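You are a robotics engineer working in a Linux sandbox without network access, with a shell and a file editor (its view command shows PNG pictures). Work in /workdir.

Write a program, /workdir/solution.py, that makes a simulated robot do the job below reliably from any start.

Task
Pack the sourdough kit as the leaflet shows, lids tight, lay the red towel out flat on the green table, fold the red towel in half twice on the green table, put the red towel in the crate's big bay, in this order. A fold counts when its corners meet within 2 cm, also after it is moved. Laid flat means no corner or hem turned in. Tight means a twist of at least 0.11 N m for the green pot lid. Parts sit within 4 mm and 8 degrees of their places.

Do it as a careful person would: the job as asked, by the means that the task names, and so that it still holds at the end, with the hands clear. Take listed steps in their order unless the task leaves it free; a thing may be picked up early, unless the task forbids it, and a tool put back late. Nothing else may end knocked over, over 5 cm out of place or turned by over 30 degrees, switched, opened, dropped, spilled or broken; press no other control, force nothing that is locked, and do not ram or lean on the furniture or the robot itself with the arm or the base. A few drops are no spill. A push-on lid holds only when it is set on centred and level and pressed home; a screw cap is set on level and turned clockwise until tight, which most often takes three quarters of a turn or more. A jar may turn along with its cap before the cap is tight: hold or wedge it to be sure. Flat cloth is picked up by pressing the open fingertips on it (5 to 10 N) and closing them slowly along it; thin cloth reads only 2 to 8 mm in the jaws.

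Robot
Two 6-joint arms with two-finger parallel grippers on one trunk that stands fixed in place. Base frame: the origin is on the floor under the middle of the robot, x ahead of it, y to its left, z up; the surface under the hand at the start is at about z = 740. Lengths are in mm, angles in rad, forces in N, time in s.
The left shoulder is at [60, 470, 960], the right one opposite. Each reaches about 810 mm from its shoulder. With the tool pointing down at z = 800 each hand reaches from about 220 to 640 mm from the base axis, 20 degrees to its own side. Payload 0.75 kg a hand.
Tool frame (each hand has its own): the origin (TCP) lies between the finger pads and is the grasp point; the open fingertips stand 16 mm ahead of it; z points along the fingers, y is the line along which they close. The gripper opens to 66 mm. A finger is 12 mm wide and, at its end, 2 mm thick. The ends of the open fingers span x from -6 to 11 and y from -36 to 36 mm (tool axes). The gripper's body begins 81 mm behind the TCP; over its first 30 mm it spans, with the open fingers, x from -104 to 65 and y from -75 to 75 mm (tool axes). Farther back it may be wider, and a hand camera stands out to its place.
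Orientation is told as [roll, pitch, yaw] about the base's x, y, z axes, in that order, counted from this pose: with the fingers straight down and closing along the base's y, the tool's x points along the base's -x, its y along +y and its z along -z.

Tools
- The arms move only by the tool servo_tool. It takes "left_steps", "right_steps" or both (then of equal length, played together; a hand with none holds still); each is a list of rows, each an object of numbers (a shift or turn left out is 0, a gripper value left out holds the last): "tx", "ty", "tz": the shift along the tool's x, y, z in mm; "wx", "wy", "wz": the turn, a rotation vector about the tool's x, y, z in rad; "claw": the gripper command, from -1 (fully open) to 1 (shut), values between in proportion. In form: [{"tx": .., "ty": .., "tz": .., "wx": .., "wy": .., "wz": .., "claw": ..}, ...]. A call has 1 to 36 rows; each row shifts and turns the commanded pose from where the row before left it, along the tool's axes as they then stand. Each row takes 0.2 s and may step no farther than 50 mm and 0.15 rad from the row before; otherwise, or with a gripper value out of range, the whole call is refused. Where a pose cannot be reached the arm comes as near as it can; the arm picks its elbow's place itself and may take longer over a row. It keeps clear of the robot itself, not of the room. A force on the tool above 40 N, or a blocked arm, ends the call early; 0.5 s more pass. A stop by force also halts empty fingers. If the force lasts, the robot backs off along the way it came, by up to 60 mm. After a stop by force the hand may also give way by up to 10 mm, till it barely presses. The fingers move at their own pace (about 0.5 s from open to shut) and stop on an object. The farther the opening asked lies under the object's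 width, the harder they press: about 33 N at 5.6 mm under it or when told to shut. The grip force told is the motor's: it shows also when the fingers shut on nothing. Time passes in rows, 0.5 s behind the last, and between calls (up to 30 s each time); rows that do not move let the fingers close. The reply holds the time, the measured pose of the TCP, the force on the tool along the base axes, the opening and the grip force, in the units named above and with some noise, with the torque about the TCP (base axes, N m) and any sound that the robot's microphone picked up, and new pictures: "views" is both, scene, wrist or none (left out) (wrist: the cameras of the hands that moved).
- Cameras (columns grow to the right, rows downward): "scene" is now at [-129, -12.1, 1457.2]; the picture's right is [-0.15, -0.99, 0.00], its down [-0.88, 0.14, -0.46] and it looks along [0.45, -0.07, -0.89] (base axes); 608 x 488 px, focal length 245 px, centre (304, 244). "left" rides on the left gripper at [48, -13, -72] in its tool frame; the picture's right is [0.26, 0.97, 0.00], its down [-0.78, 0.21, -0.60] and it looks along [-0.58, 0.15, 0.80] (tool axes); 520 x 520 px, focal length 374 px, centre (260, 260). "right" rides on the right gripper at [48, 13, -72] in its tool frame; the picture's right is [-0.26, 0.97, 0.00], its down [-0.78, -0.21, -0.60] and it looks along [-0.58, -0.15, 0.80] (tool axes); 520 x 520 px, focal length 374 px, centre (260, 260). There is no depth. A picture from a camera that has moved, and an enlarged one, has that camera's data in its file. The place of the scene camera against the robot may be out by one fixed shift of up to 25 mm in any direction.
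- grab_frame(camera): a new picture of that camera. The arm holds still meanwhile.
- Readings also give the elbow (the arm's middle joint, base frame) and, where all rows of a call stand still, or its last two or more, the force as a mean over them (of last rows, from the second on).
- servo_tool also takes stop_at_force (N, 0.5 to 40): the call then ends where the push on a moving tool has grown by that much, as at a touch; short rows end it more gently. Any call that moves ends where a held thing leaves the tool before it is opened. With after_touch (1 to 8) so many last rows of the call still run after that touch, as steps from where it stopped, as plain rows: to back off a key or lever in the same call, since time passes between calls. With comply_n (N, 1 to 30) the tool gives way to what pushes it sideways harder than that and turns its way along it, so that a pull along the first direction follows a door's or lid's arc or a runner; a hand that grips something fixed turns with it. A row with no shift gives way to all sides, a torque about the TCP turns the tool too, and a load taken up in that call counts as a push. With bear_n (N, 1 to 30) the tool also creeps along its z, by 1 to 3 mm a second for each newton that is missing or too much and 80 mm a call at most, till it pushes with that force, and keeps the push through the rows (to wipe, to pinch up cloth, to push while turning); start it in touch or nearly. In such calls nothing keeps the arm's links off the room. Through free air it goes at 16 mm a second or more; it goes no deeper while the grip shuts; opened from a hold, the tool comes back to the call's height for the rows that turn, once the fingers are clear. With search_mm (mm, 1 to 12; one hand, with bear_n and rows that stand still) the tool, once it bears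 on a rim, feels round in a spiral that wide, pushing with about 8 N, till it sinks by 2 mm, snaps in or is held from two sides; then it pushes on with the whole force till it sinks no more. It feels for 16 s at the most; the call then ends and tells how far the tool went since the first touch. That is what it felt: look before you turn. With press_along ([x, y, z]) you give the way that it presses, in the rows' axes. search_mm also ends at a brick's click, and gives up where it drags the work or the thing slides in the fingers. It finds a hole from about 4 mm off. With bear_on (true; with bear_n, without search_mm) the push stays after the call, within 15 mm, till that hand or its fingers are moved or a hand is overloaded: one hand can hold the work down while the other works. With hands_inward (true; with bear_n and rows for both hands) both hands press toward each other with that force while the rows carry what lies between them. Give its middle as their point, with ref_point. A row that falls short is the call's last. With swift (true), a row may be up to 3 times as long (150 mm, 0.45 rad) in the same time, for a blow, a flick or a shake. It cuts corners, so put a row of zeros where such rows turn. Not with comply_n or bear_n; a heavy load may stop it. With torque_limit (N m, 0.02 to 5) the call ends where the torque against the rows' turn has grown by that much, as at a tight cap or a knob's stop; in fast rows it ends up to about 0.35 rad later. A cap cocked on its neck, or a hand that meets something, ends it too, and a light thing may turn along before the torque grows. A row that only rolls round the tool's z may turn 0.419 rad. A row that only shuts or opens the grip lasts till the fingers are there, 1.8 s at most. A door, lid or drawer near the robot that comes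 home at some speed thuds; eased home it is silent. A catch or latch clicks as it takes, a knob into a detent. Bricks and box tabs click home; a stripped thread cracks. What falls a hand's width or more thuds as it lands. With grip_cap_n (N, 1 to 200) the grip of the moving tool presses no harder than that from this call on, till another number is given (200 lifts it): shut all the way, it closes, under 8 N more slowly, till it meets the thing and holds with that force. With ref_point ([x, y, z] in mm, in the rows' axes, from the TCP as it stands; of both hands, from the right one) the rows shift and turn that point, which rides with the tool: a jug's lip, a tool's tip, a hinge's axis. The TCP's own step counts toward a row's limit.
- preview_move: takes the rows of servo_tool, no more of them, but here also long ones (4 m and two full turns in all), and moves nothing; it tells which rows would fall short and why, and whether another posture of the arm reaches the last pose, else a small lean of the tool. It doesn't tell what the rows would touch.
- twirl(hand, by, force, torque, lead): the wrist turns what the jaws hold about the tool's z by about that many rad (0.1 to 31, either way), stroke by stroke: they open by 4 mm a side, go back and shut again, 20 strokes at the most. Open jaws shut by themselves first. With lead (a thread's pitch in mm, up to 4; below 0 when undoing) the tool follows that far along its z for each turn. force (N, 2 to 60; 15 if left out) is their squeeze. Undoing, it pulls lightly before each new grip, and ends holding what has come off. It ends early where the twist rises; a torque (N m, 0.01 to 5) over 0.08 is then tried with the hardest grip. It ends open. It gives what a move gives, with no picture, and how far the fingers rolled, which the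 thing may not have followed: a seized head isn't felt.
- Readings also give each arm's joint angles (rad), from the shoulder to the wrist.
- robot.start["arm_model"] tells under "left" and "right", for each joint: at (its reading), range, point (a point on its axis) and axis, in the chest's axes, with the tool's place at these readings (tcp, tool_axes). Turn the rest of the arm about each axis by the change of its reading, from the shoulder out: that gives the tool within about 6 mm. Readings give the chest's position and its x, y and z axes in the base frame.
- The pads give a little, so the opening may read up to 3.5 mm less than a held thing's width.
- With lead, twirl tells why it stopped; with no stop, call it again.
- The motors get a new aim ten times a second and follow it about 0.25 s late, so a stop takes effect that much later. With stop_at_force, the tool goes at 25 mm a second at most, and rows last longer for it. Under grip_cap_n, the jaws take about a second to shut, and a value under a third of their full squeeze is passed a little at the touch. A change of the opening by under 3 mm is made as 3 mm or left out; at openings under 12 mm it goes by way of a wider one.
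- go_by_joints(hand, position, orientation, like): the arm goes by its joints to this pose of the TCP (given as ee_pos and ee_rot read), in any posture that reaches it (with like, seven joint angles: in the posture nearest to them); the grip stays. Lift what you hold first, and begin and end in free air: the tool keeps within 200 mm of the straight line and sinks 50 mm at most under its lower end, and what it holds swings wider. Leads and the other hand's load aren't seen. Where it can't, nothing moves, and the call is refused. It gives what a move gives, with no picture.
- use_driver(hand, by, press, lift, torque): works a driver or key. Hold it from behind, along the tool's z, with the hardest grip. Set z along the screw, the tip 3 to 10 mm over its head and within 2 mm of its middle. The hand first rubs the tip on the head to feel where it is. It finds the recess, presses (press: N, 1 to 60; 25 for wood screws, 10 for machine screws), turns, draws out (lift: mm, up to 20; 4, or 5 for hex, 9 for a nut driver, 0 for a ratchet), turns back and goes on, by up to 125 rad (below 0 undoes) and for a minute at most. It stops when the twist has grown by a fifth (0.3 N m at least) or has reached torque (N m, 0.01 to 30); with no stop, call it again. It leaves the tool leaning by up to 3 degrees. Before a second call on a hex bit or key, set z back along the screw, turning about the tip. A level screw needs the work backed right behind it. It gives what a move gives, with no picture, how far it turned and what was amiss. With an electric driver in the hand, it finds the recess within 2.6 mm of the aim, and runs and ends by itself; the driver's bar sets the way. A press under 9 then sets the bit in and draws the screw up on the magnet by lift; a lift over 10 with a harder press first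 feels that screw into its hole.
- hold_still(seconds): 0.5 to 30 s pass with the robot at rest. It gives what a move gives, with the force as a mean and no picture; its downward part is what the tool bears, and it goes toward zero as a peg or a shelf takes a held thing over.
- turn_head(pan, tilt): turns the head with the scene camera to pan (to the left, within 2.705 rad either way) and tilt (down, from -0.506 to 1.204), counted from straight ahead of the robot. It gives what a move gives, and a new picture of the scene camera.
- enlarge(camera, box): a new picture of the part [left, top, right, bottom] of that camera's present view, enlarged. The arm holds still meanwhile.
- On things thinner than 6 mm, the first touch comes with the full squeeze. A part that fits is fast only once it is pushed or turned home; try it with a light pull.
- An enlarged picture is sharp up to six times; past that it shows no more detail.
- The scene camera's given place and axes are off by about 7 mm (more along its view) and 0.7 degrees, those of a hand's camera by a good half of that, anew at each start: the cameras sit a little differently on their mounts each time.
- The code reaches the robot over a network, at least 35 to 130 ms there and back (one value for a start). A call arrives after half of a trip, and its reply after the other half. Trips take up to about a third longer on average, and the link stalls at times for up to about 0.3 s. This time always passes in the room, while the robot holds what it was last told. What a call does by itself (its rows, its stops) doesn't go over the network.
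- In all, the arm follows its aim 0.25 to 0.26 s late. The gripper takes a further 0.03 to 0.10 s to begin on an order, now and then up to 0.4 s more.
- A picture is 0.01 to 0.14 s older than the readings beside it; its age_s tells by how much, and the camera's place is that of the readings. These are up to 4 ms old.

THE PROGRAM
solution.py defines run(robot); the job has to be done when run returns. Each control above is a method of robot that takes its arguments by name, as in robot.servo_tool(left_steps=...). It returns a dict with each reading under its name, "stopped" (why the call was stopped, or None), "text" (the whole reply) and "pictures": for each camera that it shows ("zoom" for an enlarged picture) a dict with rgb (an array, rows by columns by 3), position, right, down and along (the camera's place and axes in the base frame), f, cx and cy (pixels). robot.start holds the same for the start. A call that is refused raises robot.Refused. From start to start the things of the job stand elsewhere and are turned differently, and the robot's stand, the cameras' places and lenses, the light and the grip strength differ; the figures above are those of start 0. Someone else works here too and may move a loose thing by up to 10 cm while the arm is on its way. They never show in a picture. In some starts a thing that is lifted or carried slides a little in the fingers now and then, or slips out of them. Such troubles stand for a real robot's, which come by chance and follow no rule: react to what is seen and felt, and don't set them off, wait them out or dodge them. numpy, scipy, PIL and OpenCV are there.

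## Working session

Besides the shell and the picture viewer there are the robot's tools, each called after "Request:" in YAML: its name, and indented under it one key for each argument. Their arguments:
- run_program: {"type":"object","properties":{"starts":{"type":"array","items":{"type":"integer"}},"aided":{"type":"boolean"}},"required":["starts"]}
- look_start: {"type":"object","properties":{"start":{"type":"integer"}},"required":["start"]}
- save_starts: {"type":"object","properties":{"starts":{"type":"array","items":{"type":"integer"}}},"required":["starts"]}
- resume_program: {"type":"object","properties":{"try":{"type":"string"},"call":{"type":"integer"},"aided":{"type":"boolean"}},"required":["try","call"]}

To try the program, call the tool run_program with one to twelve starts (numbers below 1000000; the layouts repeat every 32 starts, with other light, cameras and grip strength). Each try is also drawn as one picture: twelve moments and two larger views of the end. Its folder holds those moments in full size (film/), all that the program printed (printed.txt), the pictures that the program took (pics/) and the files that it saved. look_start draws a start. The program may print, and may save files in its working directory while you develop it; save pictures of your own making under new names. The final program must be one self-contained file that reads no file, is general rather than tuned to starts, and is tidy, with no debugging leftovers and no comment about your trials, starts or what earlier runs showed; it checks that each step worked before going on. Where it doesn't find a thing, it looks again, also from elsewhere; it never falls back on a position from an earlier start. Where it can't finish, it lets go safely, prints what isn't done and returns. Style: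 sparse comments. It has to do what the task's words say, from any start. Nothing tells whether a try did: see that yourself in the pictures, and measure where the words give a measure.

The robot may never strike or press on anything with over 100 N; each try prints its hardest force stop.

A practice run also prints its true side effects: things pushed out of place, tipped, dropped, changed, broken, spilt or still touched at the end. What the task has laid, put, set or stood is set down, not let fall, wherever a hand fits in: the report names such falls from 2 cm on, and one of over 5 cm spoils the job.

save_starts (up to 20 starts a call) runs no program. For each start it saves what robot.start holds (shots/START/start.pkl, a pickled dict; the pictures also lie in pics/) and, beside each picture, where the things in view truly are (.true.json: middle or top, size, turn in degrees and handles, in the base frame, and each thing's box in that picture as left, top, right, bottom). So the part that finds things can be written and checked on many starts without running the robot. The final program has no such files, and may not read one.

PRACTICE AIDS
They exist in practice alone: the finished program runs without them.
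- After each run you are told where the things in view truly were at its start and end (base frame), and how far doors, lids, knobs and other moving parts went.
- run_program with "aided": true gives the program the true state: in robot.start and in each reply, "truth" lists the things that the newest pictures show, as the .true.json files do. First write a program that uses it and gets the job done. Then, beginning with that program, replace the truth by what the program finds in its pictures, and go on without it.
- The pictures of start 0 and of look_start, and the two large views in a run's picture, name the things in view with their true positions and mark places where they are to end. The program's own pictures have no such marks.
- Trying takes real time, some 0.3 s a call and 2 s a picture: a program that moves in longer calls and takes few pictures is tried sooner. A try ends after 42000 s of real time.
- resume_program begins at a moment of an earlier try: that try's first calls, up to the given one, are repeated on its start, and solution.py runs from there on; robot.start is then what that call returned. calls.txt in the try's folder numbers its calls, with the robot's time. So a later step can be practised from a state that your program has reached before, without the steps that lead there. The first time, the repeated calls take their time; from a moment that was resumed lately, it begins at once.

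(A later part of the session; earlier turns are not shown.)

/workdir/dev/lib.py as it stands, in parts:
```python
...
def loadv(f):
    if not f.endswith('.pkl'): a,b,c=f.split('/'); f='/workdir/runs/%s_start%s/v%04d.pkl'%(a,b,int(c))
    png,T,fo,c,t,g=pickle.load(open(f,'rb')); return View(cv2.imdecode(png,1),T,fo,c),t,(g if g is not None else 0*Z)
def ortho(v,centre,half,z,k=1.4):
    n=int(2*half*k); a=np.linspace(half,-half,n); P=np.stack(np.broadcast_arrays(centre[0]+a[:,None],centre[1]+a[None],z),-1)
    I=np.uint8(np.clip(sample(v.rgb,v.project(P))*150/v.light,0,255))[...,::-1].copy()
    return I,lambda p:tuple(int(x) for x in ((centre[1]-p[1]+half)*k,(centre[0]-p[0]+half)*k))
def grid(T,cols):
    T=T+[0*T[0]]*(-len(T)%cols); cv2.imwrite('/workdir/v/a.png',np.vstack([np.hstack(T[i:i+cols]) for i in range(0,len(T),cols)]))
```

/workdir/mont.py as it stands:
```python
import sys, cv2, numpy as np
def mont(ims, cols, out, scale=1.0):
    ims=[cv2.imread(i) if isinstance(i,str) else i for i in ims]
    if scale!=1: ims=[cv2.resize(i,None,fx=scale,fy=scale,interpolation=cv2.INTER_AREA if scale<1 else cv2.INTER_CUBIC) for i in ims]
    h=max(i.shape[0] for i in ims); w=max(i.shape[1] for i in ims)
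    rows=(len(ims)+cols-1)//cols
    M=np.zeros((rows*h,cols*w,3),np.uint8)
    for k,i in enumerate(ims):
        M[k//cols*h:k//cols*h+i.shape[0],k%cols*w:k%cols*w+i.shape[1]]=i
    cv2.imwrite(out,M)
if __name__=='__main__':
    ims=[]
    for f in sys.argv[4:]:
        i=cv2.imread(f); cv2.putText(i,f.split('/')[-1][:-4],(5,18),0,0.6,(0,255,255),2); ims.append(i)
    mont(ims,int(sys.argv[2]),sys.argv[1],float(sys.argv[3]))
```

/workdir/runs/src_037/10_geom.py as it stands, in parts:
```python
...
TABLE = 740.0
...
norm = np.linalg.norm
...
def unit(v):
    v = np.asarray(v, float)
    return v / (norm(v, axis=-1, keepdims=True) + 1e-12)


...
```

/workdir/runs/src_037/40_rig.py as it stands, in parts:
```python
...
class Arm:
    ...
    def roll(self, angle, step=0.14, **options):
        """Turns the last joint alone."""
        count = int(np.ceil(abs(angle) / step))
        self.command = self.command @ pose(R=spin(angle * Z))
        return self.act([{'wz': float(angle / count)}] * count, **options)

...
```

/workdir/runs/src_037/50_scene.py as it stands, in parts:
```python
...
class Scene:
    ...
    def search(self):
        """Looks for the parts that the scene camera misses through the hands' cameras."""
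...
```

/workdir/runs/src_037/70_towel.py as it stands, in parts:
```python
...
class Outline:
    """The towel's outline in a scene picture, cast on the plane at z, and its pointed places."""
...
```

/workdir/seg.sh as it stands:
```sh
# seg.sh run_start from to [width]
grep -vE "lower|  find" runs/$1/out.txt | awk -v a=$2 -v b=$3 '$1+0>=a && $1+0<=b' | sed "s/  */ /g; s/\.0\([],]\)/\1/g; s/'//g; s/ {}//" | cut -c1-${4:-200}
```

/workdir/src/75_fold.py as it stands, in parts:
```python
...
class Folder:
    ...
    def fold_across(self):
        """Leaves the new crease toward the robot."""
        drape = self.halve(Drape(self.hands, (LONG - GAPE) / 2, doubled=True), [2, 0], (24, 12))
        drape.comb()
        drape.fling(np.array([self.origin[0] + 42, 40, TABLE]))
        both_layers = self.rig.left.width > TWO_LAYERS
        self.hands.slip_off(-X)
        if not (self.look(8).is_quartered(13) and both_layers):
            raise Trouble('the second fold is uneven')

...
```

View /workdir/v/a.png

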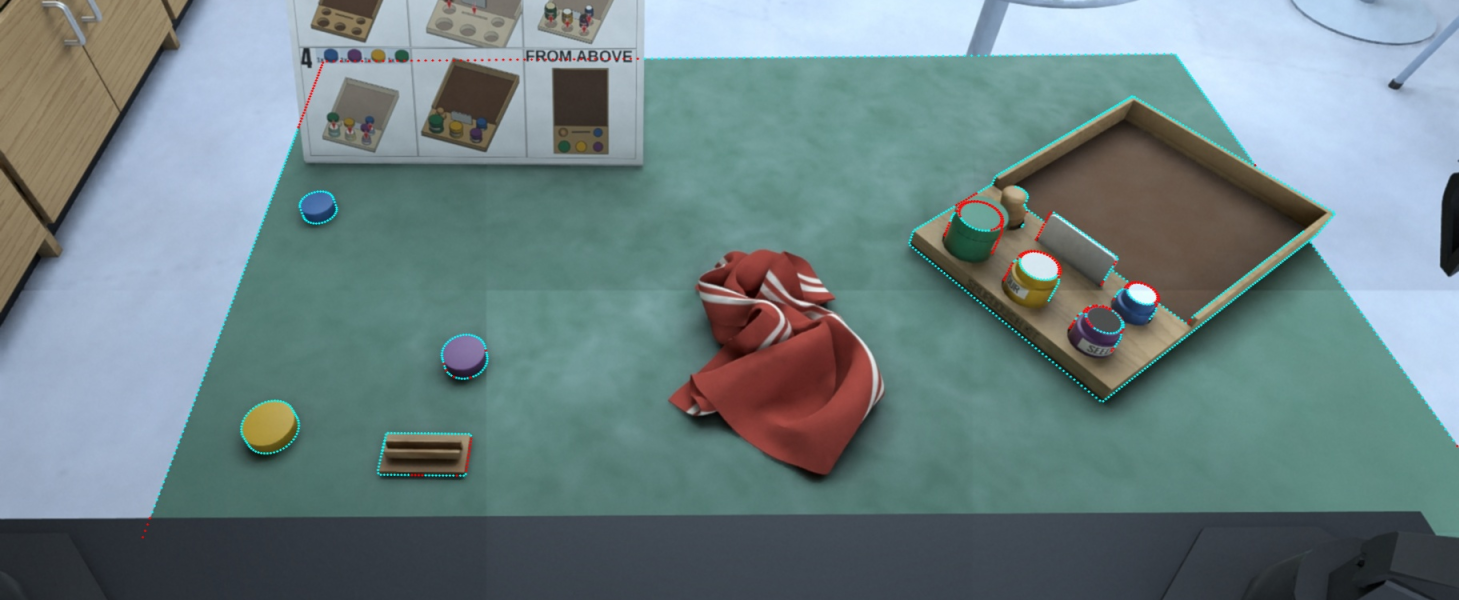

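```bash
cd /workdir/dev; export OMP_NUM_THREADS=1; cat > t93.py <<'E'
from lib import *
T=[]
for f in sys.argv[1:]:
    v,t,g=loadv(f); o=Outline(v,TABLE+14); I,px=ortho(v,np.array([350,55,0]),125,TABLE+14,1.5)
    sides = zip(np.roll(o.corners, 1, 0), o.corners)
    way, middle = max(((np.cross(unit(b - a), Z), (a + b) / 2) for a, b in sides), key=lambda side: side[0] @ -X)
    for d in (-22,28): cv2.circle(I,px(middle-d*way),3,(255,255,0),1)
    cv2.putText(I,f,(2,14),0,.5,(255,255,255),1); T.append(I)
grid(T,4)
E
python3 t93.py 037/78/963 037/78/981 037/78/1000 037/78/1025 037/64/1050 037/65/1239 037/68/1424 037/79/1104 && echo ok
```

```text
ok
```

View /workdir/v/a.png

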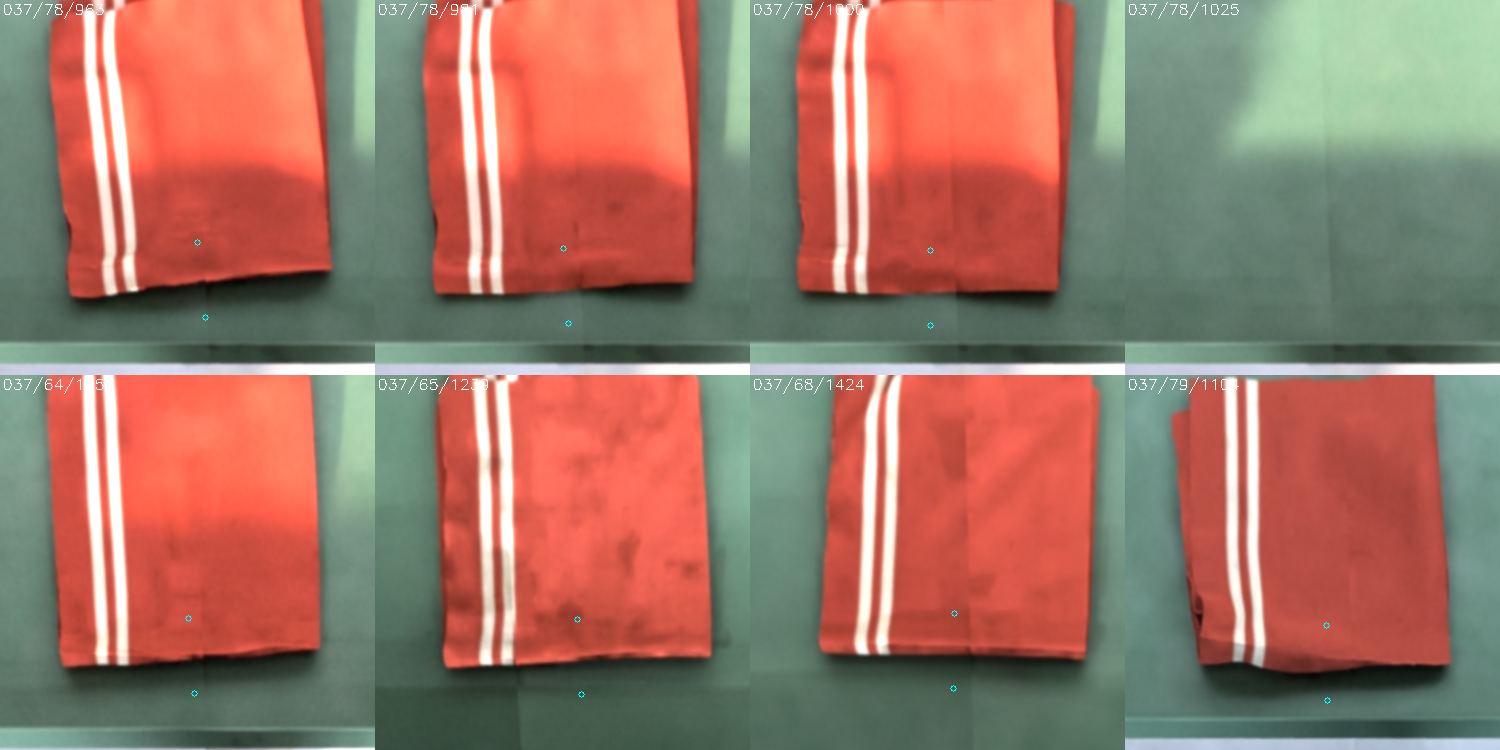

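```bash
cd /workdir; bash seg.sh 037_start78 1007 1060 170 | grep -E "CLOTH|TROUBLE|raised|TOWEL" | head; bash seg.sh 037_start49 0 2000 120 | grep -E "NEATEN|SPREAD|TROUBLE|CHECKP" | awk '{printf "%s | ", $0}' | sed 's/[0-9]*s //g; s/False/0/g; s/True/1/g' | cut -c1-2500; cat dev/t82.py
```

```text
1008 1402s raised [(right, 2.3)]
1011 1412s CLOTH towed [[442, -213, 784], [432, -233, 755], [432, -214, 772], [438, -213, 780]] 0.23 784.0
1025 1421s CLOTH [[441, -214, 784], [432, -231, 755], [432, -214, 772], [438, -213, 780]] 0.23 784.0
1025 1421s TOWEL TROUBLE the towel does not lie folded in the bay
1036 1427s CLOTH [[441, -214, 784], [432, -231, 755], [432, -214, 772], [438, -213, 780]] 0.23 784.0
1042 1444s raised [(right, 2.7)]
1055 1459s CLOTH [[432, 94, 753], [390, 117, 757], [298, -10, 742], [312, -124, 741]] 0.22 798.0
1057 1459s CLOTH [[432, 94, 753], [390, 117, 757], [298, -10, 742], [312, -124, 741]] 0.22 798.0
597 TROUBLE the blue lid ino longer where it wa| 662 CHECKPOINT packed | 751 CHECKPOINT aside | 793 NEATEN 1 [0 1 0 0] 0 0 319 0 | 793 SPREAD N | 822 NEATEN -1 [0 0 0 0] 0 0 325 0 | 822 SPREAD F | 847 NEATEN 1 [0 0 0 0] 0 0 308 0 | 847 SPREAD N | 878 NEATEN -1 [0 0 0 0] 0 0 306 0 | 878 SPREAD F | 903 NEATEN 1 [0 0 0 0] 0 0 327 0 | 903 SPREAD N | 930 NEATEN -1 [0 0 0 0] 0 0 322 0 | 930 SPREAD F | 954 NEATEN 1 [0 0 0 0] 0 0 316 0 | 1122 NEATEN 1 [ 1 0 1 0] 0 0 311 0 | 1122 SPREAD N | 1156 NEATEN -1 [ 1 0 0 0] 0 1 385 0 | 1156 SPREAD F | 1204 NEATEN 1 [ 1 0 0 0] 1 1 394 0 | 1204 SPREAD X | 1254 NEATEN -1 [0 1 0 0] 1 0 368 0 | 1254 SPREAD N | 1296 NEATEN -1 [0 1 0 0] 1 0 369 0 | 1296 SPREAD N | 1338 NEATEN -1 [0 1 0 0] 1 0 369 0 | 1338 SPREAD X | 1380 NEATEN -1 [ 1 0 0 0] 0 1 390 0 | 1397 TROUBLE the towel cannot be reached | 
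# looks at NEATEN decisions (and the look right after each spread)
from lib import *
import re
T=[]
for run in sys.argv[2:]:
    a,b=run.split('/'); d='../runs/%s_start%s'%(a,b); L=open(d+'/out.txt').read().splitlines()
    for i,l in enumerate(L):
        if 'NEATEN' in l:
            n=int(l.split()[0]); v,t,g=loadv('%s/%d'%(run,n)); o=Outline(v); I,px=ortho(v,o.corners.mean(0),240,TABLE+2,.54)
            nxt=L[i+1].split()[-1][:4]
            cv2.putText(I,'%s/%d %s'%(b,n,nxt),(2,12),0,.45,(255,255,255),1); T.append(I)
            for k in np.flatnonzero(o.ears()): cv2.circle(I,px(o.corners[k]),4,(0,255,255),1)
grid(T,int(sys.argv[1]))
```

```bash
cd /workdir/dev; export OMP_NUM_THREADS=1; python3 t82.py 7 037/49 && echo ok
```

```text
ok
```

View /workdir/v/a.png

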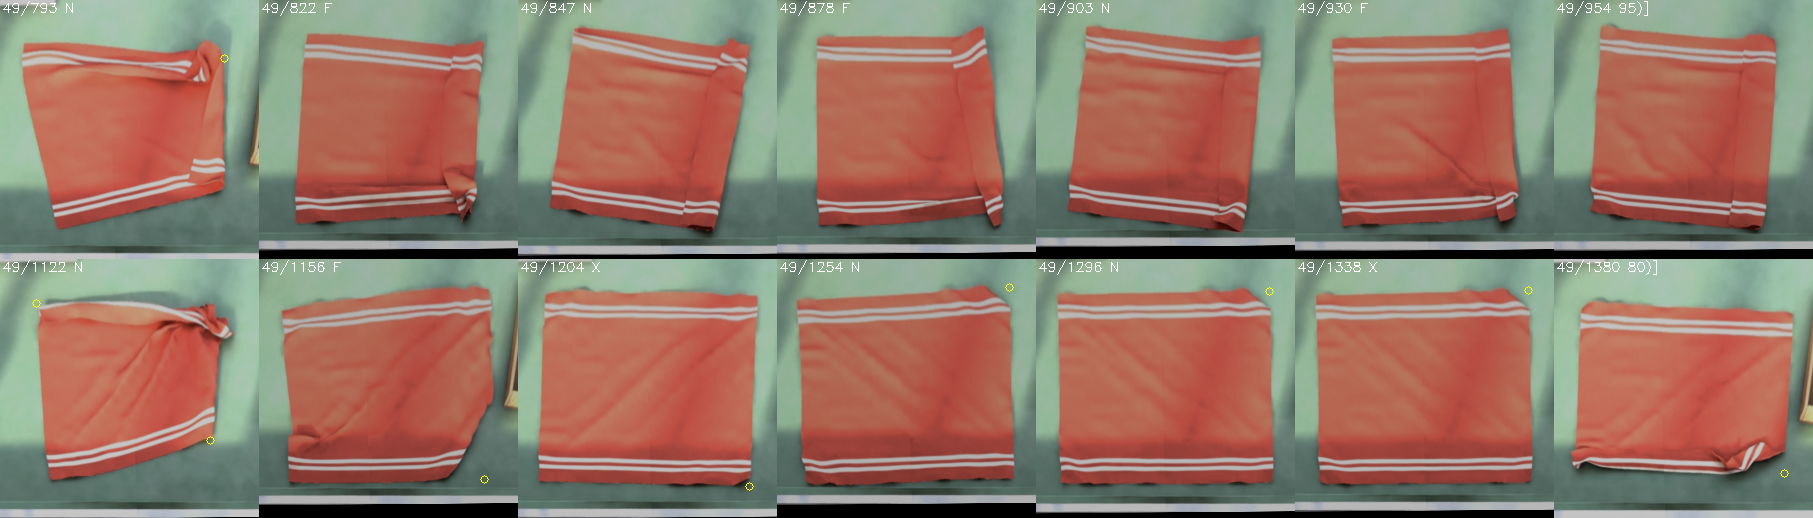

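```bash
cd /workdir/dev; export OMP_NUM_THREADS=1; ls -d ../runs/03[0-7]_start* | sed 's/.*runs.//; s/_start.*//' | uniq -c | tr '\n' ' '; cat t92.py; bash ../seg.sh 2>/dev/null; cd ..; bash seg.sh 037_start69 700 750 150
```

```text
      1 030      12 031      12 032       1 033       1 034      12 035       8 036      12 037 # looks at REGRIP decisions, with the pinch that followed
from lib import *
import re
T=[]
for spec in sys.argv[2:]:
    a,b,n0,n1=spec.split('/'); L=open('../runs/%s_start%s/out.txt'%(a,b)).read().splitlines()
    for i,l in enumerate(L):
        if 'REGRIP' in l and int(n0)<=int(l.split()[0])<=int(n1):
            n=int(l.split()[0]); v,t,g=loadv('%s/%s/%d'%(a,b,n)); I,px=ortho(v,(470,30),250,TABLE+2,.46); I=I[10:-20]; q=lambda p:(px(p)[0],px(p)[1]-10)
            I=I.copy(); cv2.putText(I,'%s/%d %s%s'%(b,n,l.split()[3][0],l.split()[4][0]),(2,195),0,.42,(255,255,255),1); T.append(I)
            if t:
                for k,c in enumerate(np.array(t['own_corners'])+g): cv2.putText(I,str(k),np.add(q(v.onto(v.project(c),TABLE+2)),(-4,4)),0,.42,(255,255,0),1)
            m=next((re.search(r'pinch \w+ \[(.*?)\]',x) for x in L[i:i+25] if ' pinch ' in x),None)
            if m: cv2.circle(I,q(np.array(m[1].split(),float)),4,(0,255,255),1)
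grid(T,int(sys.argv[1]))
700 894s look area 0.433 flaw 17.5 [173.7 341.8 198.9 312.6] [[436, -173], [778, -176], [780, 22], [468, -3]] [([780, 12], 86), ([448, -21], 108), ([4
700 894s CLOTH [[428, -44, 893], [366, -21, 853], [389, -103, 1118], [401, -109, 1205]] 0.1 1295.0
700 894s length 449.20705709596973 [ 390.4 -64.8 1278.6]
701 897s moved True [(right, array([ 0.7, -3.9, -0.4]), 3, 34, [-2.2, -8.3, -8.9])]
702 902s moved True [(right, array([-2.6, 2.1, -1.1]), 3, 24, [-9.1, -5.7, -0.3])]
704 902s look area 0.405 flaw 250.6 [197.8 645.3 423.9 377.7] [[369, -118], [997, -267], [631, -51], [268, 52]] [([278, -21], 84), ([362, -131], 125),
704 902s CLOTH [[484, -106, 741], [278, -23, 744], [590, -121, 741], [639, -131, 818]] 0.3 917.0
704 902s REGRIP left False []
706 902s look area 0.405 flaw 250.6 [197.8 643.2 424.6 375.7] [[371, -118], [996, -267], [631, -51], [269, 51]] [([278, -21], 84), ([362, -131], 125),
706 902s CLOTH [[484, -106, 741], [278, -23, 744], [590, -121, 741], [633, -143, 818]] 0.3 917.0
710 914s pinch left [323.6 -60.9 742. ] lean 14 [-3.7 -0.6 0.8] 8.9 50.0 9
711 916s raised [(left, 8.9)]
712 918s moved True [(right, array([ 0.7, -0.3, 1.2]), 3, 23, [-1.6, 0.1, -4]), (left, array([ 0.5, 1.6, -0.6]), 8.5, 18, [-0.2, -2.2, -4.4])]
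713 922s moved True [(left, array([ 0.3, -0.9, -0.6]), 3, 18, [-3.1, 2.2, -5.6]), (right, array([ 2.7, -0.7, 0.1]), 3, 26, [0.5, 1.6, -3.6])]
714 923s moved True [(left, array([ 0.6, -0.5, 0.6]), 3, 16, [-8.4, 5.8, -8.2]), (right, array([0.3, 0.8, 4.1]), 3, 24, [1.4, 1.5, -0.5])]
715 924s moved True [(left, array([ 0.1, -0.5, -0.5]), 3, 14, [-7.8, 5, -7.5]), (right, array([ 1.2, -0.5, 3.1]), 3, 21, [-5.2, -5.1, -5.6])]
716 924s moved True [(left, array([ 0. , -1. , -1.3]), 3, 14, [8.2, -7.6, 6.3]), (right, array([ 1.8, -0.1, 0.8]), 3, 21, [7.7, 8.3, 5.6])]
717 925s moved True [(left, array([-1.1, -1.7, -0.1]), 3, 11, [-8.3, 4.1, -7.8]), (right, array([-1.1, 0.8, 4.1]), 3, 19, [-8, -5.4, -8.2])]
718 926s moved True [(left, array([-1.3, -2.9, -0.8]), 3.3, 10, [-8.5, 2.9, -7.7]), (right, array([-1. , 2. , 2.6]), 3, 18, [-8.1, -4.5, -8.2])]
719 927s moved True [(left, array([-1.9, -5.4, -1.1]), 3.3, 10, [9.1, -8.5, 7.8]), (right, array([-1.5, 3.7, 2.1]), 3, 16, [-8.7, -4.3, -7.9])]
719 927s span 390.288051390179 381.2420695783807
721 927s look area 0.426 flaw 32.6 [ 98.1 307. 453.6 267. ] [[580, 43], [778, -191], [782, 262], [547, 136]] [([782, 249], 69), ([532, 112], 93), ([58
721 927s CLOTH [[391, 83, 903], [420, 195, 1152], [433, -67, 990], [466, -203, 1087]] 0.15 1180.0
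721 927s length 291.82499212065056 [ 428.5 -161.4 1162.1]
722 930s moved True [(left, array([ 3. , -0.9, 0.4]), 3.3, 0, [2.9, -6.8, 2.8]), (right, array([1.1, 0.7, 3.1]), 3, 0, [4.1, 8.2, 2.9])]
723 936s moved True [(left, array([ 0.2, -5.7, 1.6]), 3.3, 24, [-6.9, 1.4, 3.6]), (right, array([-1.6, 3.4, 3.7]), 3, 24, [-8.1, -2.9, 2.2])]
725 936s look area 0.501 flaw 159.4 [489.5 309.6 222. 305.7] [[570, -309], [616, -3], [609, 218], [322, 112]] [([610, 201], 122), ([573, 231], 80), ([
725 936s CLOTH [[330, 99, 741], [577, 192, 755], [485, -80, 741], [581, -149, 741]] 0.47 777.0
725 936s REGRIP left True [3]
730 943s look area 0.517 flaw 129.9 [158.3 323.3 504.5 307. ] [[399, -36], [610, -281], [615, 223], [331, 106]] [([648, 198], 42), ([328, 96], 86), ([
730 943s CLOTH [[329, 97, 741], [578, 191, 773], [485, -85, 741], [584, -154, 741]] 0.48 783.0
734 954s pinch left [386.1 103.5 742. ] lean 0 [-7.7 -6.8 -0.2] 2.6 50.0 9
735 955s raised [(left, 2.6)]
736 957s moved True [(right, array([-0.4, -1.2, 0. ]), 3, 24, [-0.8, 0.9, -4.2]), (left, array([0.6, 0.9, 0.6]), 2.6, 0, [-0.2, -0.5, -2.8])]
737 960s moved True [(left, array([-1. , 0.7, 0.3]), 2.6, 14, [-8.2, 4.4, -7.4]), (right, array([ 0.4, -1. , 2.7]), 3, 21, [-7, -7.6, -7.2])]
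738 960s moved True [(left, array([-0.7, 0.4, 1.2]), 2.6, 11, [-8.9, 4.3, -7.3]), (right, array([0.2, 1. , 1.3]), 3, 19, [-6.3, -4, -6.3])]
739 961s moved True [(left, array([-2.1, -1.8, 0.2]), 2.6, 10, [-8.1, 2.9, -7.4]), (right, array([-2. , 2.9, 1.9]), 3.3, 18, [-8.1, -3.7, -7.5])]
740 962s moved True [(left, array([-3.3, -6.4, -1.5]), 2.6, 10, [8.9, -9.2, 7.4]), (right, array([-3.4, 6.7, 1.5]), 3.7, 16, [-8.1, -3.1, -8.7])]
740 962s span 392.30504271293637 379.2393231990933
742 962s look area 0.572 flaw 83.2 [202.4 315.3 626.2 277.1] [[617, -28], [777, -299], [783, 326], [557, 165]] [([782, 326], 54), ([542, 161], 93), ([
742 962s CLOTH [[408, 221, 1146], [418, 121, 875], [448, -157, 976], [415, -142, 1070]] 0.12 1180.0
742 962s length 279.5350613474925 [ 426.6 -159.4 1161.5]
743 965s moved True [(left, array([ 0.8, -0.5, -1. ]), 2.6, 0, [4.3, -8.1, 2.3]), (right, array([-0.3, 0.2, 1.9]), 3.7, 0, [5, 9, 2.8])]
744 971s moved True [(left, array([-1.2, -6.6, 1.4]), 2.6, 24, [-8, 1.8, 2.1]), (right, array([-2.6, 3.9, 2.9]), 3.3, 24, [-9.1, -2.3, 2.6])]
746 971s look area 0.584 flaw 27.2 [350.3 181.1 330.3 333.8] [[462, -207], [610, -103], [613, 226], [303, 104]] [([609, 200], 105), ([574, 213], 124),
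746 971s CLOTH [[566, 214, 745], [314, 106, 741], [461, -208, 741], [514, -144, 765]] 0.57 777.0
746 971s REGRIP left True [5]
```

```bash
cd /workdir/dev; export OMP_NUM_THREADS=1; cat > t94.py <<'E'
# per trail: who pinched, kind, width, nearest corners at the hands after the trail
import sys,glob,re,numpy as np,ast
for r in sys.argv[1:]:
  for d in sorted(glob.glob('../runs/%s_start*'%r)):
    L=open(d+'/out.txt').read().splitlines(); out=[]; kind='1'; on=False; span=0; tips={}
    for i,l in enumerate(L):
        w=l.split()
        if 'CHECKPOINT aside' in l: on=True; out.append('\n  @'+w[0]); kind='1'; new=None
        if not on: continue
        if 'CHECKPOINT flat' in l: on=False; out.append('FLAT@'+w[0])
        if 'REGRIP' in l: kind=w[4][0]
        if w[2:3]==['pinch']: new=w[3][0]; span=0
        if w[2:3]==['span']: span=float(w[4])
        if 'SPREAD' in l: out.append(w[-1]); kind='1'
        if 'TROUBLE' in l: out.append('!'); kind='1'
        if w[2:3]==['length']:
            m=[x for x in L[i:i+4] if ' moved ' in x]
            c=[x for x in L[i-2:i] if 'CLOTH' in x]
            if not m or not c: continue
            C=np.array(ast.literal_eval(re.search(r'\[\[.*\]\]',c[0])[0]))
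            top=np.array(re.search(r'\[(.*)\]',l)[1].split(),float)
            W={a[0]:float(b) for a,b in re.findall(r"'(left|right)', array\(.*?\), ([\d.]+)",m[0])}
            if len(W)==1: P={list(W)[0]:top}
            else:
                mid=C[:,1].mean(); me='l' if top[1]>mid else 'r'; P={me:top,'lr'[me=='l']:top+[0,span*(1-2*(me=='l')),0]}
            def desc(h):
                dd=np.linalg.norm(C-P[h],axis=1); s=''.join(str(k) for k in np.argsort(dd) if dd[k]<62)
                return (s or '-')+('*' if W[h]>2.85 else '')
            out.append('%s%s[%s%s]'%(new,kind,'|'.join(desc(h) for h in 'lr' if h in P),' %d'%span if span else ''))
    if out: print(d[-7:].replace('start','').replace('_',''),*out)
E
python3 t94.py 031 032 035 036 037 | cut -c1-520
```

```text
34 
  @928 l1[3*] r1[3*|1* 445] r1[3*|0 356] FLAT@1049 
  @1312 ! ! l1[12*] r1[12*|3 267] l1[0|3 330] ! !
35 
  @736 r1[3] l1[1*|3 345] r1[1*|2 346] l1[-*|2 296] r1[3|-* 356] l1[2*|-* 309] r1[2|-* 279] l1[1*|-* 376] ! l1[1* 376] r1[1*|3* 402] l1[0*|3* 341] l1[0] r1[0|2* 480] l1[1*|2 357] l1[1*] r1[1*|3* 379] r1[3* 379] ! ! l1[-] ! l1[-] ! l1[-] ! l1[-] ! l1[-] ! l1[-] ! l1[-] ! l1[-] r1[0|2* 440] r1[0|3 308] l1[3*]
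38 
  @800 l1[-] r1[-|1* 406] r1[-|0 391] l1[1*|0 253] r1[1|3 468] r1[0] l1[2|0 459] l1[3*|0 334] ! r1[3] r1[3|0* 263] l1[2|0* 354] r1[2|1* 339] r1[1 339] l1[-*|1* 373] r1[3*|0* 361] l1[3] r1[3|1* 391] l1[0*|1* 289] r1[0*|3 349] FLAT@1496
39 
  @724 l1[3] r1[3|1* 378] l1[0|1* 276] r1[0|3* 266] r1[3*] l1[1*|3* 231] l1[1* 231] r1[1*|3 332] l1[0*|3 311] l1[0] r1[0|-* 375] l1[1*|-* 337] l1[1*] r1[1*|3* 398] r1[3* 398] l1[1*|3* 332] r1[1*|2* 358] l1[-*|2* 319] r1[-*|1* 365]
41 
  @815 r1[3*] l1[-*|3 310] l1[1* 310] r1[-*|-* 307] r1[2* 307] l1[0|-* 375] r1[0|3* 356] r1[2] l1[0|2 466] r1[0|3* 319] l1[1*] r1[1*|3* 448] l1[0*|3* 362] l1[0*] r1[0*|2 416] ! r1[0*] r1[0*|2* 432] r1[0*|3* 316] r1[3* 316] l1[-*|3* 281]
44 
  @675 r1[-*] l1[1*|3* 439] r1[1*|2 359] FLAT@782 
  @1091 r1[-] l1[0*|- 250] l1[0* 250] r1[0*|2* 386] l1[1*|2* 343] r1[2*] l1[0|2* 408] r1[0|1* 244] l1[3*|1* 355] r1[3*|0 322] r1[0 322] l1[2|0* 491] r1[2|13* 313] l1[0*|13* 188] l1[0* 188] r1[0*|2* 368] r1[2* 368] l1[-|2* 375] ! l1[- 375] r1[-|1* 250]
48 
  @905 l1[3*] r1[3*|1 478] l1[2|1 360] FLAT@1014 
  @1257 r1[-] l1[-|- 277] l1[- 277] r1[-|-* 300] l1[2|1* 350] ! l1[2 350] r1[2|0 490] l1[3|0 367] FLAT@1515 
  @1575 l1[-*] r1[-*|- 302] l1[-|- 326] r1[-|1* 294]
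50 
  @861 r1[-*] l1[1|3* 430] r1[1|2* 362] FLAT@966 
  @1353 r1[-] l1[0|-* 369] r1[0|3 382] r1[3*] l1[1|3* 421] r1[1|2* 332] l1[2*] r1[2*|0* 339] r1[0* 339] l1[3*|0* 270] r1[3*|1* 401] l1[0|1* 298]
53 
  @777 r1[3*] l1[0*|3* 316] FLAT@858 
  @954 l1[2] r1[2|0 491] l1[1|0 287] r1[1|3* 449] r1[1|2 287] l1[2] ! l1[2] ! l1[2] ! l1[2] ! l1[2] r1[2|0* 420] r1[-* 420] l1[2*|0* 374] r1[2*|13* 273] l1[0|13* 234] l1[0 234] r1[0|2* 453] l1[13*|2* 303] l1[1* 303] r1[1*|2* 303] r1[2 303] l1[-*|2* 342] l1[-* 342] r1[-*|2* 341] r1[2 341]
55 
  @757 l1[3] r1[3|1* 385] l1[0|1* 254] r1[0|3 342] FLAT@879 
  @1153 r1[-] l1[1*|- 333] r1[1*|2* 317] ! ! ! ! ! ! ! ! ! ! ! ! ! ! ! ! ! ! ! ! ! ! ! ! ! ! ! ! ! ! ! ! ! ! ! ! ! ! ! ! ! ! ! ! ! ! ! ! ! ! ! ! ! ! ! ! ! ! ! ! ! ! ! ! ! ! ! ! ! ! ! ! ! ! ! ! ! ! ! ! ! ! ! ! ! ! ! ! ! ! ! ! ! ! ! ! ! ! ! ! ! ! ! ! ! ! ! ! ! ! ! ! ! ! ! ! ! ! ! ! ! ! ! ! ! ! ! ! ! ! ! ! ! ! 
  @2719 ! 
  @2728 ! 
  @2737 !
61 
  @933 l1[-] r1[3|1* 429] r1[3|0* 360] r1[0*] l1[-*|0 379] ! r1[-* 302] r1[-*|-* 287] r1[-* 287] l1[3|- 310] l1[32 310] r1[3|1 272] r1[1 272] l1[3|1 390] r1[3|0* 304] FLAT@1527 
  @1588 l1[2] r1[2|0 417] l1[3*|0 352]
1 
  @117 l1[3] r1[3|1 456] l1[2*|1 337] l1[2 337] r1[2*|1* 342] r1[1* 342] l1[2|1* 329] l1[2 329] r1[2|0 485] l1[31*|0 295] ! l1[31* 295] ! l1[31* 295] r1[31*|2* 225] r1[2* 225] l1[0|2 455] l1[1*|2* 315] N X X X
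10 
  @75 l1[3] r1[3|1 464] l1[2|1 342] N FLAT@196 
  @344 l1[-*] r1[0* 297] l1[21* 291] r1[-* 270] l1[1|-* 345] r1[1|2 315] N F
14 
  @115 l1[3*] r1[3*|- 373] l1[0*|1 250] r1[0|- 348] N F N F N F N l1[0] r1[0|2 484] r1[0|3 361] l1[2*|3 229] r1[2|- 439] r1[2|1 328] N
19 
  @57 l1[3*] r1[3*|1* 487] r1[3*|0 362] l1[-|0* 318] r1[-|3* 393] l1[0*|3* 362] r1[0*|1 273] l1[3*|1 393] r1[3*|0* 356] r1[0* 356] l1[3|0* 349] N FLAT@358
24 
  @97 l1[-] r1[-|1* 351] l1[0|1 290] r1[0|- 346] N ! r1[1] r1[1|3* 278] r1[3* 278] l1[0*|3* 286] r1[0|1 245] l1[3|1 357] r1[3|0* 296] r1[0 296] l1[2|0 476] r1[2|1* 349] N X FLAT@471 
  @510 l1[-*]
25 
  @55 l1[3*] r1[3*|1 443] r1[3*|0 346] r1[0 346] l1[2|0 483] r1[2|1 355] N F N F FLAT@344 
  @466 l1[-] r1[-|3* 248] r1[3* 248] ! r1[3* 248] ! r1[3* 248] !
33 
  @95 l1[3] r1[3|1 450] r1[3|0* 344] N X F N F N F r1[0] l1[-|0* 429] l1[3*|0* 387] ! l1[0 387] l1[2*|0 475] l1[2* 475] r1[2*|0* 384] l1[3|0* 214]
42 
  @75 l1[3*] r1[3*|1* 472] r1[3*|0 357] l1[1|0 232] r1[1|- 339] l1[0|3 299] l1[0 299] r1[0*|2* 488] l1[1*|2* 350] N FLAT@304 
  @476 l1[-*] r1[-*|-* 274] r1[-* 274]
46 
  @114 l1[3*] r1[3*|1* 395] l1[0|1* 263] r1[0|2 475] l1[3|2 262] r1[3|1* 437] r1[3|0 302] N F N X F N F l1[2*] r1[2*|0* 499] r1[2*|1* 342]
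51 
  @55 l1[3*] r1[3*|1 477] r1[3*|0* 363] l1[1*|0* 251] r1[1*|- 442] l1[0*|3 334] l1[0 334] r1[0|2 473] r1[0 473] r1[0|2* 461] r1[0 461] r1[0|-* 402] r1[-* 402] l1[0|-* 390] l1[0 390] r1[0*|2* 438] r1[2* 438] l1[0*|2* 469] l1[1*|2* 333] N X
56 
  @93 l1[-] r1[-|1 371] l1[0*|-* 280] r1[0*|- 400] N ! r1[1] r1[1|3* 414] l1[0*|3* 339] l1[0 339] r1[0*|2* 406] l1[1*|2* 303] N X X X X F N
57 
  @54 l1[-*] r1[-*|1 405] l1[0|1 247] r1[0|2 453] r1[0|3 319] N F FLAT@246 
  @362 l1[-*] r1[-*|1 359] l1[2|1* 323] N F N
0 
  @202 l1[3*] rF[3*|1 445] lT[2*|1 357] N FLAT@328 
  @454 r1[-*] lF[-* 370]
11 
  @204 l1[-*] rF[-*|-* 339] lF[-|-* 316] rT[-|-* 345] N F N X X X F FLAT@541 
  @587 l1[-*]
12 
  @178 r1[-*] lF[-|-* 403] rT[-|- 357] N F N F N X X l1[-] rF[-|-* 446] lT[-*|-* 352] N F N
13 
  @210 r1[-] lF[0*|- 338] N X X l1[0] rF[0|2 452] lT[1*|2 298] ! l1[1* 298] rF[1*|2* 274] lF[0*|2* 457] lT[1|2* 314] N X X
15 
  @169 r1[3] lF[-*|3 328] lT[0|3 337] rF[0|-* 369] rT[0|3* 353] lF[-|3* 239] rF[-|0 364] lT[3|0 319] N X X X X FLAT@531
2 
  @177 l1[3] rF[3*|1 486] lT[2*|1 352] N FLAT@293 
  @427 l1[-*] rF[-*|0* 289] lF[1*|0* 274] rT[1|2 326] N X
3 
  @117 r1[-*] ! l1[-] lT[-|- 349] N FLAT@234 
  @303 rF[-*|- 181] lT[-|- 336] lT[-*|- 355] lF[-* 368] rF[-* 290] lF[-|-* 278] lF[- 278]
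4 
  @214 l1[3] rF[3|1* 449] lT[2*|1* 359] N FLAT@324 
  @450 l1[-*] rF[-*|3* 317] lT[0*|3* 324] N FLAT@561
6 
  @156 r1[-*] lF[-|-* 434] lT[-*|-* 364] N FLAT@265 
  @335 ! ! ! ! ! ! ! ! ! ! !
7 
  @137 l1[3] rF[3|1* 421] lT[20|1 265] ! l1[2 265] ! l1[20 265] rF[20|1* 257] rF[1* 257] lF[-|1* 383] rT[-|0* 288] rT[-|1* 390] lT[2*|1* 300] N FLAT@383
8 
  @197 r1[-] ! l1[-] lF[10*|- 362] rF[1*|2* 356] lF[3*|2* 260] rF[3*|1* 414] rT[3*|0* 312] N F FLAT@446 
  @489 r1[-] lF[-|-* 361] rT[-|1* 381] N
9 
  @136 r1[-*] lF[-|-* 408] rT[-*|- 359] N FLAT@243 
  @339 l1[-*] rF[-*|-* 172] rF[-* 172] lF[-|-* 245] lF[- 245] rF[-*|- 461] rT[-|-* 329] N F N
49 
  @751 r1[3*] lT[0|3* 312] N F N F N F l1[0] rF[0*|2 494] lF[31 334] rF[0*|2 456] lT[1|2 322] N F X N N X l1[0] ! l1[0] rF[0*|2* 412]
64 
  @864 l1[3*] rF[3*|1* 414] lT[2|1* 324] N FLAT@978 
  @1106 l1[-] rF[-|2* 391] N FLAT@1196 
  @1240 l1[10*] rF[-* 332] lF[0|-* 360] lT[1|-* 326] rF[1|0 222] lF[-|0 350] lT[3*|0 286] lF[3* 286] rT[3*|0* 337] lF[2|0* 479] lT[3|0* 334] rF[3*|2 251] lF[0|2 411]
65 
  @741 l1[3*] rF[3*|1 389] lT[2|1 298] N FLAT@845 
  @888 l1[23*] rF[-* 363] lF[-*|-* 260] lF[-* 260] rF[-*|0 340] lF[1*|0 277] lT[3*|0 345] rF[3*|- 357] rT[3*|0 321] rT[3*|1 297] lT[2|1 364] N FLAT@1171
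68 
  @914 l1[-] rF[3|1 449] lT[2*|1 360] N FLAT@1022 
  @1065 l1[32*] rF[-* 336] lF[2|-* 368] lT[3*|-* 321] lF[2* 360] rT[2*|1* 257] lF[3|1* 251] lF[2* 315] rT[2*|0 452] rT[2*|1 340] N FLAT@1356
69 
  @687 r1[-*] lF[1*|-* 381] lT[0|-* 379] lT[1|-* 429] rF[1|0 250] lF[-|0 404] lT[3*|0 342] lF[3 342] rF[3|0* 304] rF[2|3 302] rT[2|1* 345] lF[-|1* 320] lT[-*|1* 281] rF[-*|- 264] lF[1|-* 257] rF[1|2* 303] lF[3|2* 281] lT[1|2* 326] rF[1|- 328] rT[1|2 321] lF[-|2 265] lT[1|2 320] rF[1|-* 308] rT[1|2 320] lF[-|2 235]
72 
  @810 r1[3*] lF[0*|3* 324] N FLAT@893 
  @936 l1[01*] rF[01*|-* 323] lF[-*|-* 298] lF[01*|3 349] rF[10*|2* 336] rF[3 339] lF[1*|3 409] rT[1*|2 320] N FLAT@1177 
  @1222 l1[10*] rF[32* 354] lT[1|-* 336] lT[0|-* 343] lF[0 343] rF[0|2* 482]
74 
  @812 l1[3] rF[3|1* 497] lT[2|1* 359] N FLAT@926 
  @1048 l1[1] rF[1|3* 405] rT[1|2 336] N F N r1[3] lT[-*|3 280] rF[-*|2* 411] lT[1*|2* 364] N FLAT@1363 
  @1409 l1[01*] ! l1[-*] lF[10* 348]
75 
  @1117 l1[3*] rF[3*|1 444] lT[20*|1 289] ! l1[20* 289] rF[20*|3* 243] rF[3 243] lF[1*|3* 456] lT[0|3 330] N F N N FLAT@1408 
  @1451 l1[01*] rF[01*|-* 359] rF[-* 359] lF[0*|-* 382] lT[1*|-* 360] lT[0|-* 384] rF[0|2* 500]
78 
  @793 l1[3*] rF[3*|1 395] lT[2|1 323] N FLAT@895 
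  @1053 r1[3*] lF[10* 288] rT[10*|2* 290] rF[3 308] lF[1|3* 454] lT[0|3 358] rF[0|- 314] lF[3|- 381] rF[-|0 343] N N F N N FLAT@1455 
  @1499 l1[3]
79 
  @839 r1[3] lT[0*|3 332] N X F FLAT@997 
  @1181 r1[0*] lF[2|0* 388] rT[2|1 311] N FLAT@1300 
  @1404 l1[301*] rF[2 238] lF[0*|2* 459] lT[1*|2* 273] rF[1*|3* 411]
83 
  @716 l1[3] rF[3|1* 416] lF[0|1* 271] rT[0|3 353] N FLAT@843 
  @919 l1[32*] rF[-* 310] lF[32* 254] rT[32*|-* 305] rT[32*|- 317] rF[1 317] lF[0* 277] lT[2*|- 295] N F X F N F ! N
```

```bash
cd /workdir/dev; export OMP_NUM_THREADS=1; cat t90.py; python3 t90.py 037 | cut -c1-200
```

```text
# fold 1: corners in the pinch frame before/after gather, hung, laid, final
from lib import *
import re
for d in sorted(sum([glob.glob('../runs/%s_start*'%a) for a in sys.argv[1:]],[])):
    if not os.path.exists(d+'/out.txt'): continue
    O=open(d+'/out.txt').read().splitlines(); ends=[int(l.split()[0]) for l in O if ' fold1 [' in l]
    if not ends: continue
    C=[None]; L=[None]
    for name,k,r,t in stream(d+'/log.pkl'):
        T=[x for x in r.get('truth') or [] if x['name']=='red towel']; C.append(np.array(T[0]['own_corners']) if T else None); L.append(r)
    for e in ends:
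        P={}
        for l in O:
            m=re.match(r'(\d+) \d+s pinch (\w+) \[(.*?)\] lean (\d+) \[(.*?)\] ([\d.]+)',l)
            if m and int(m[1])<e: P[m[2]]=(int(m[1]),np.array(m[3].split(),float),np.array(m[5].split(),float))
        n=P['left'][0]; h=max(int(l.split()[0]) for l in O if 'CLOTH hung' in l and int(l.split()[0])<e)
        if any(C[i] is None for i in(n-2,n,h,e)): continue
        a,b=P['left'][1],P['right'][1]; u=unit(a-b); w=np.cross(u,Z); A=C[n-2]; s=(A-a)@w; t=(A-(a+b)/2)@u
        out=[]; H=heading(25*DEG); V=np.cross(Z,H)
        for side in(-1,1):
            i,j=[next(k for k in range(4) if t[k]*side>0 and s[k]*f>0) for f in(-1,1)]
            out.append('pre %3d,%3d mv %3d,%3d hung %3d,%3d laid %3d,%3d end %3d,%3d'%(s[i]+s[j],t[j]-t[i],(C[n]-A)[i]@w,(C[n]-A)[j]@w,C[h][i,2]-C[h][j,2],(C[h][j]-C[h][i])@V,(C[h+2][j]-C[h+2][i])@H,(C[h+2][j]-C[h+2][i])@V,(C[e][j]-C[e][i])@H,(C[e][j]-C[e][i])@V))
        print(d[9:].replace('_start','/'),'%4d'%n,' | '.join(out),'z',P['right'][2][2],P['left'][2][2])
37/64  988 pre   0, -2 mv  20,-17 hung -11, -5 laid   4,  0 end   4,  0 | pre   1,  0 mv  17,-17 hung   2, -1 laid   8, -5 end   8, -6 z -1.3 -1.0
37/64 1205 pre  -2, -9 mv  19,-36 hung -28,-19 laid -28,-20 end -25,-17 | pre   0, -9 mv  17,-15 hung  -1,-18 laid   9,-18 end   7,-19 z -1.2 -1.2
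37/65  854 pre   3,  5 mv  35,-15 hung  -3,  3 laid  27,  7 end  30, 10 | pre   2, -3 mv  19,-14 hung   3, -1 laid   7,  3 end   7,  3 z -1.1 -1.2
37/65 1180 pre   2, 13 mv  50,-19 hung -11, 11 laid   0,  6 end   0,  5 | pre  -8, 11 mv  19,-13 hung  -4,  3 laid   3,  1 end   2,  0 z -0.9 -1.1
37/68 1031 pre -13,  7 mv  19,-16 hung -10, 13 laid   3, 11 end   2,  9 | pre -14,  0 mv  18,-20 hung -18,  4 laid -11,  7 end -11,  7 z -0.7 -1.2
37/68 1365 pre -13,  8 mv  17,-15 hung -15,  5 laid   1,  4 end   2,  4 | pre -15,  7 mv  21,-16 hung   2,  1 laid   8,  0 end   8, -1 z -0.7 -1.1
37/72  902 pre -14,  2 mv  20,-14 hung -12, 14 laid   2, 13 end   1, 11 | pre -13,  2 mv  19,-18 hung -23, 10 laid -14, 12 end -14, 12 z -1.4 -0.7
37/72 1188 pre -16,  0 mv  -5, -2 hung -36,-13 laid  -8, -8 end  -7, -8 | pre -20, -5 mv   0,  0 hung -17,-15 laid  -7,-14 end -12, -7 z 2.3 1.9
37/74  938 pre  -1,  0 mv   0,  4 hung -10,  0 laid   3,  0 end   3,  0 | pre   0,  0 mv   5,  3 hung   1,  0 laid   6, -2 end   7, -1 z 0.5 0.6
37/74 1375 pre  -3, -5 mv   4,  7 hung  -4,  6 laid   8,  8 end   8,  8 | pre -21, -5 mv  -2, -3 hung -27,  2 laid -28,  4 end -31,  7 z 4.6 1.8
37/75 1417 pre -12,  0 mv  16,-18 hung -24,  1 laid -18,  0 end -18,  0 | pre  -8,  3 mv  20,-20 hung -12,  0 laid  -6,  2 end  -7,  2 z -1.2 -0.5
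37/78  904 pre -13,  3 mv  13,-15 hung -18,  4 laid   1,  5 end   2,  4 | pre -15,  0 mv  18,-20 hung -14,  5 laid  -8,  6 end  -9,  6 z -1.0 -0.9
37/78 1465 pre -15, -8 mv  10,-21 hung -37,-18 laid -24,-17 end -24,-17 | pre -13, -8 mv  35,-24 hung  -7,-16 laid  -6,-15 end  -6,-14 z -0.9 -1.1
37/79 1006 pre -15, -2 mv  19,-18 hung -20, -9 laid -10, -9 end -12, -9 | pre -18, -7 mv  47,-19 hung  -7,-20 laid   0,-14 end   1,-10 z -0.5 -0.2
37/79 1310 pre -12,  6 mv  20,-19 hung -19, -1 laid  -7, -1 end  -7, -1 | pre -10,  3 mv  20,-13 hung   1, -7 laid  10, -2 end  10, -2 z -0.8 -0.6
37/83  852 pre  -2, -1 mv  17,-21 hung -25,  0 laid -15, -5 end -15, -5 | pre   0,  0 mv  18,-16 hung  -2, -6 laid   5, -7 end   3, -7 z -0.2 -0.5
```

```bash
cd /workdir/dev; export OMP_NUM_THREADS=1; cat > t95.py <<'E'
# fold 2: corners (ordered bottom outer, bottom inner, top inner, top outer) hung / laid / end / bay
from lib import *
import re,ast
for d in sorted(sum([glob.glob('../runs/%s_start*'%a) for a in sys.argv[1:]],[])):
    O=open(d+'/out.txt').read().splitlines(); g=next((np.array(re.search(r'\[(.*)\]',l)[1].split(),float) for l in O if ' gauge ' in l),0*Z)
    cl=lambda l:np.array(ast.literal_eval(re.search(r'\[\[.*\]\]',l)[0]))
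    for i,l in enumerate(O):
        if ' flung ' not in l: continue
        a=max(j for j in range(i) if 'CHECKPOINT fold1' in O[j] or j==0)
        P=[(j,re.search(r'pinch (\w+) \[(.*?)\]',O[j])) for j in range(a,i) if ' pinch ' in O[j]]
        try:
            A=cl([x for x in O[a:P[0][0]] if 'CLOTH' in x][-1])+g; H=cl([x for x in O[a:i] if 'CLOTH hung' in x][-1]); nxt=[x for x in O[i:i+14] if 'CLOTH' in x]; E=cl(nxt[1])
        except Exception: continue
        p={m[1]:np.array(m[2].split(),float) for j,m in P}; u=unit(p['left']-p['right']); w=np.cross(u,Z); s=(A-p['left'])@w
        near=sorted(np.flatnonzero(s<0),key=lambda k:A[k,2]); far=sorted(np.flatnonzero(s>0),key=lambda k:A[k,2])
        if len(near)!=2: continue
        near=sorted(near,key=lambda k:H[k,0]); far=[{0:3,3:0,1:2,2:1}[k] for k in near[::-1]]; o=near+far
        W=' '.join('/'.join(re.findall(r"', ([\d.]+)\)",x)) for x in O[a:i] if ' raised ' in x)
        gp=lambda C:int(max(norm(a-b) for a in C for b in C)); B=[x for x in O[i:i+45] if 'CLOTH towed' in x]
        print(d[9:].replace('_start','/'),l.split()[0],'pre',np.int32(np.abs(s[o])).tolist(),'hung',(H[o,2].min()-H[o,2]).tolist(),'end x',(E[o,0]-E[o,0].max()).tolist(),'y',(E[o,1]-E[o,1].max()).tolist(),'gap',gp(E),gp(cl(B[0])) if B else '-','rej'*any('second fold' in x for x in O[i:i+16]),'|',W)
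E
python3 t95.py 035 036 037 | sed 's/, /,/g'
```

```text
35/0 378 pre [199,199,192,188] hung [-6,-4,0,-9] end x [-17,-6,0,-5] y [0,-13,-1,-2] gap 17 12  | 
35/0 379 pre [199,199,192,188] hung [-6,-4,0,-9] end x [-17,-6,0,-5] y [0,-13,-1,-2] gap 17 12  | 
35/2 343 pre [196,198,195,191] hung [-4,0,0,-12] end x [-19,-5,0,-9] y [0,-11,-14,-6] gap 25 13  | 
35/2 344 pre [196,198,195,191] hung [-4,0,0,-12] end x [-19,-5,0,-9] y [0,-11,-14,-6] gap 25 13  | 
35/2 350 pre [196,198,195,191] hung [-4,0,-2,-16] end x [-19,-7,0,-10] y [0,-8,-13,-4] gap 24 13  | 
35/2 351 pre [196,198,195,191] hung [-4,0,-2,-16] end x [-19,-7,0,-10] y [0,-8,-13,-4] gap 24 13  | 
35/4 374 pre [189,193,197,198] hung [-5,0,-3,-13] end x [-15,0,-1,-3] y [0,-7,-6,-3] gap 16 7  | 
35/4 375 pre [189,193,197,198] hung [-5,0,-3,-13] end x [-15,0,-1,-3] y [0,-7,-6,-3] gap 16 7  | 
35/7 432 pre [206,197,190,176] hung [-40,-30,0,-23] end x [-1,0,-30,-16] y [-13,-16,0,-19] gap 34 -  | 
35/7 433 pre [206,197,190,176] hung [-40,-30,0,-23] end x [-1,0,-30,-16] y [-13,-16,0,-19] gap 34 -  | 
35/7 439 pre [206,197,190,176] hung [-42,-31,0,-20] end x [0,0,-26,-13] y [-13,-14,0,-20] gap 29 -  | 
35/7 440 pre [206,197,190,176] hung [-42,-31,0,-20] end x [0,0,-26,-13] y [-13,-14,0,-20] gap 29 -  | 
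37/64 1032 pre [203,209,184,184] hung [-6,0,-5,-11] end x [-14,-1,0,0] y [0,-9,-4,-3] gap 16 13  | 3.8/5.3
37/65 1221 pre [191,190,205,200] hung [-5,-5,0,-18] end x [-18,-6,0,-13] y [0,-12,-10,-3] gap 21 9  | 3.4/3.6
37/68 1406 pre [197,199,193,189] hung [-2,0,0,-5] end x [-20,-8,0,-3] y [0,-17,-2,-8] gap 20 13  | 4.5/3.5
37/74 1009 pre [206,207,185,185] hung [-15,0,-4,-9] end x [-70,-4,0,-55] y [0,-112,-107,-21] gap 130 - rej | 2.2/3.8 2.7/3.8 2.4/3.8 3.0/5.7
37/78 945 pre [209,202,188,184] hung [-4,0,0,-19] end x [-10,-2,0,-15] y [-4,-9,-4,0] gap 16 36  | 4.2/3.0
37/79 1086 pre [208,219,170,179] hung [-23,0,-21,-11] end x [-31,0,-20,0] y [-3,-14,0,-13] gap 33 22  | 2.2/0.0 2.9/2.5 9.5/2.9 2.2/2.4 3.8/2.0 3.8/3.1
37/79 1385 pre [199,202,189,190] hung [-25,0,-2,-7] end x [-36,-6,-10,0] y [0,-25,-41,-60] gap 70 - rej | 2.1/2.0 2.7/0.0 2.2/0.0 4.1/2.8 3.9/5.5
37/83 900 pre [190,197,190,196] hung [-21,0,-29,-21] end x [-27,0,-28,-13] y [-16,-42,0,-21] gap 50 - rej | 2.3/1.9 4.2/3.0
```

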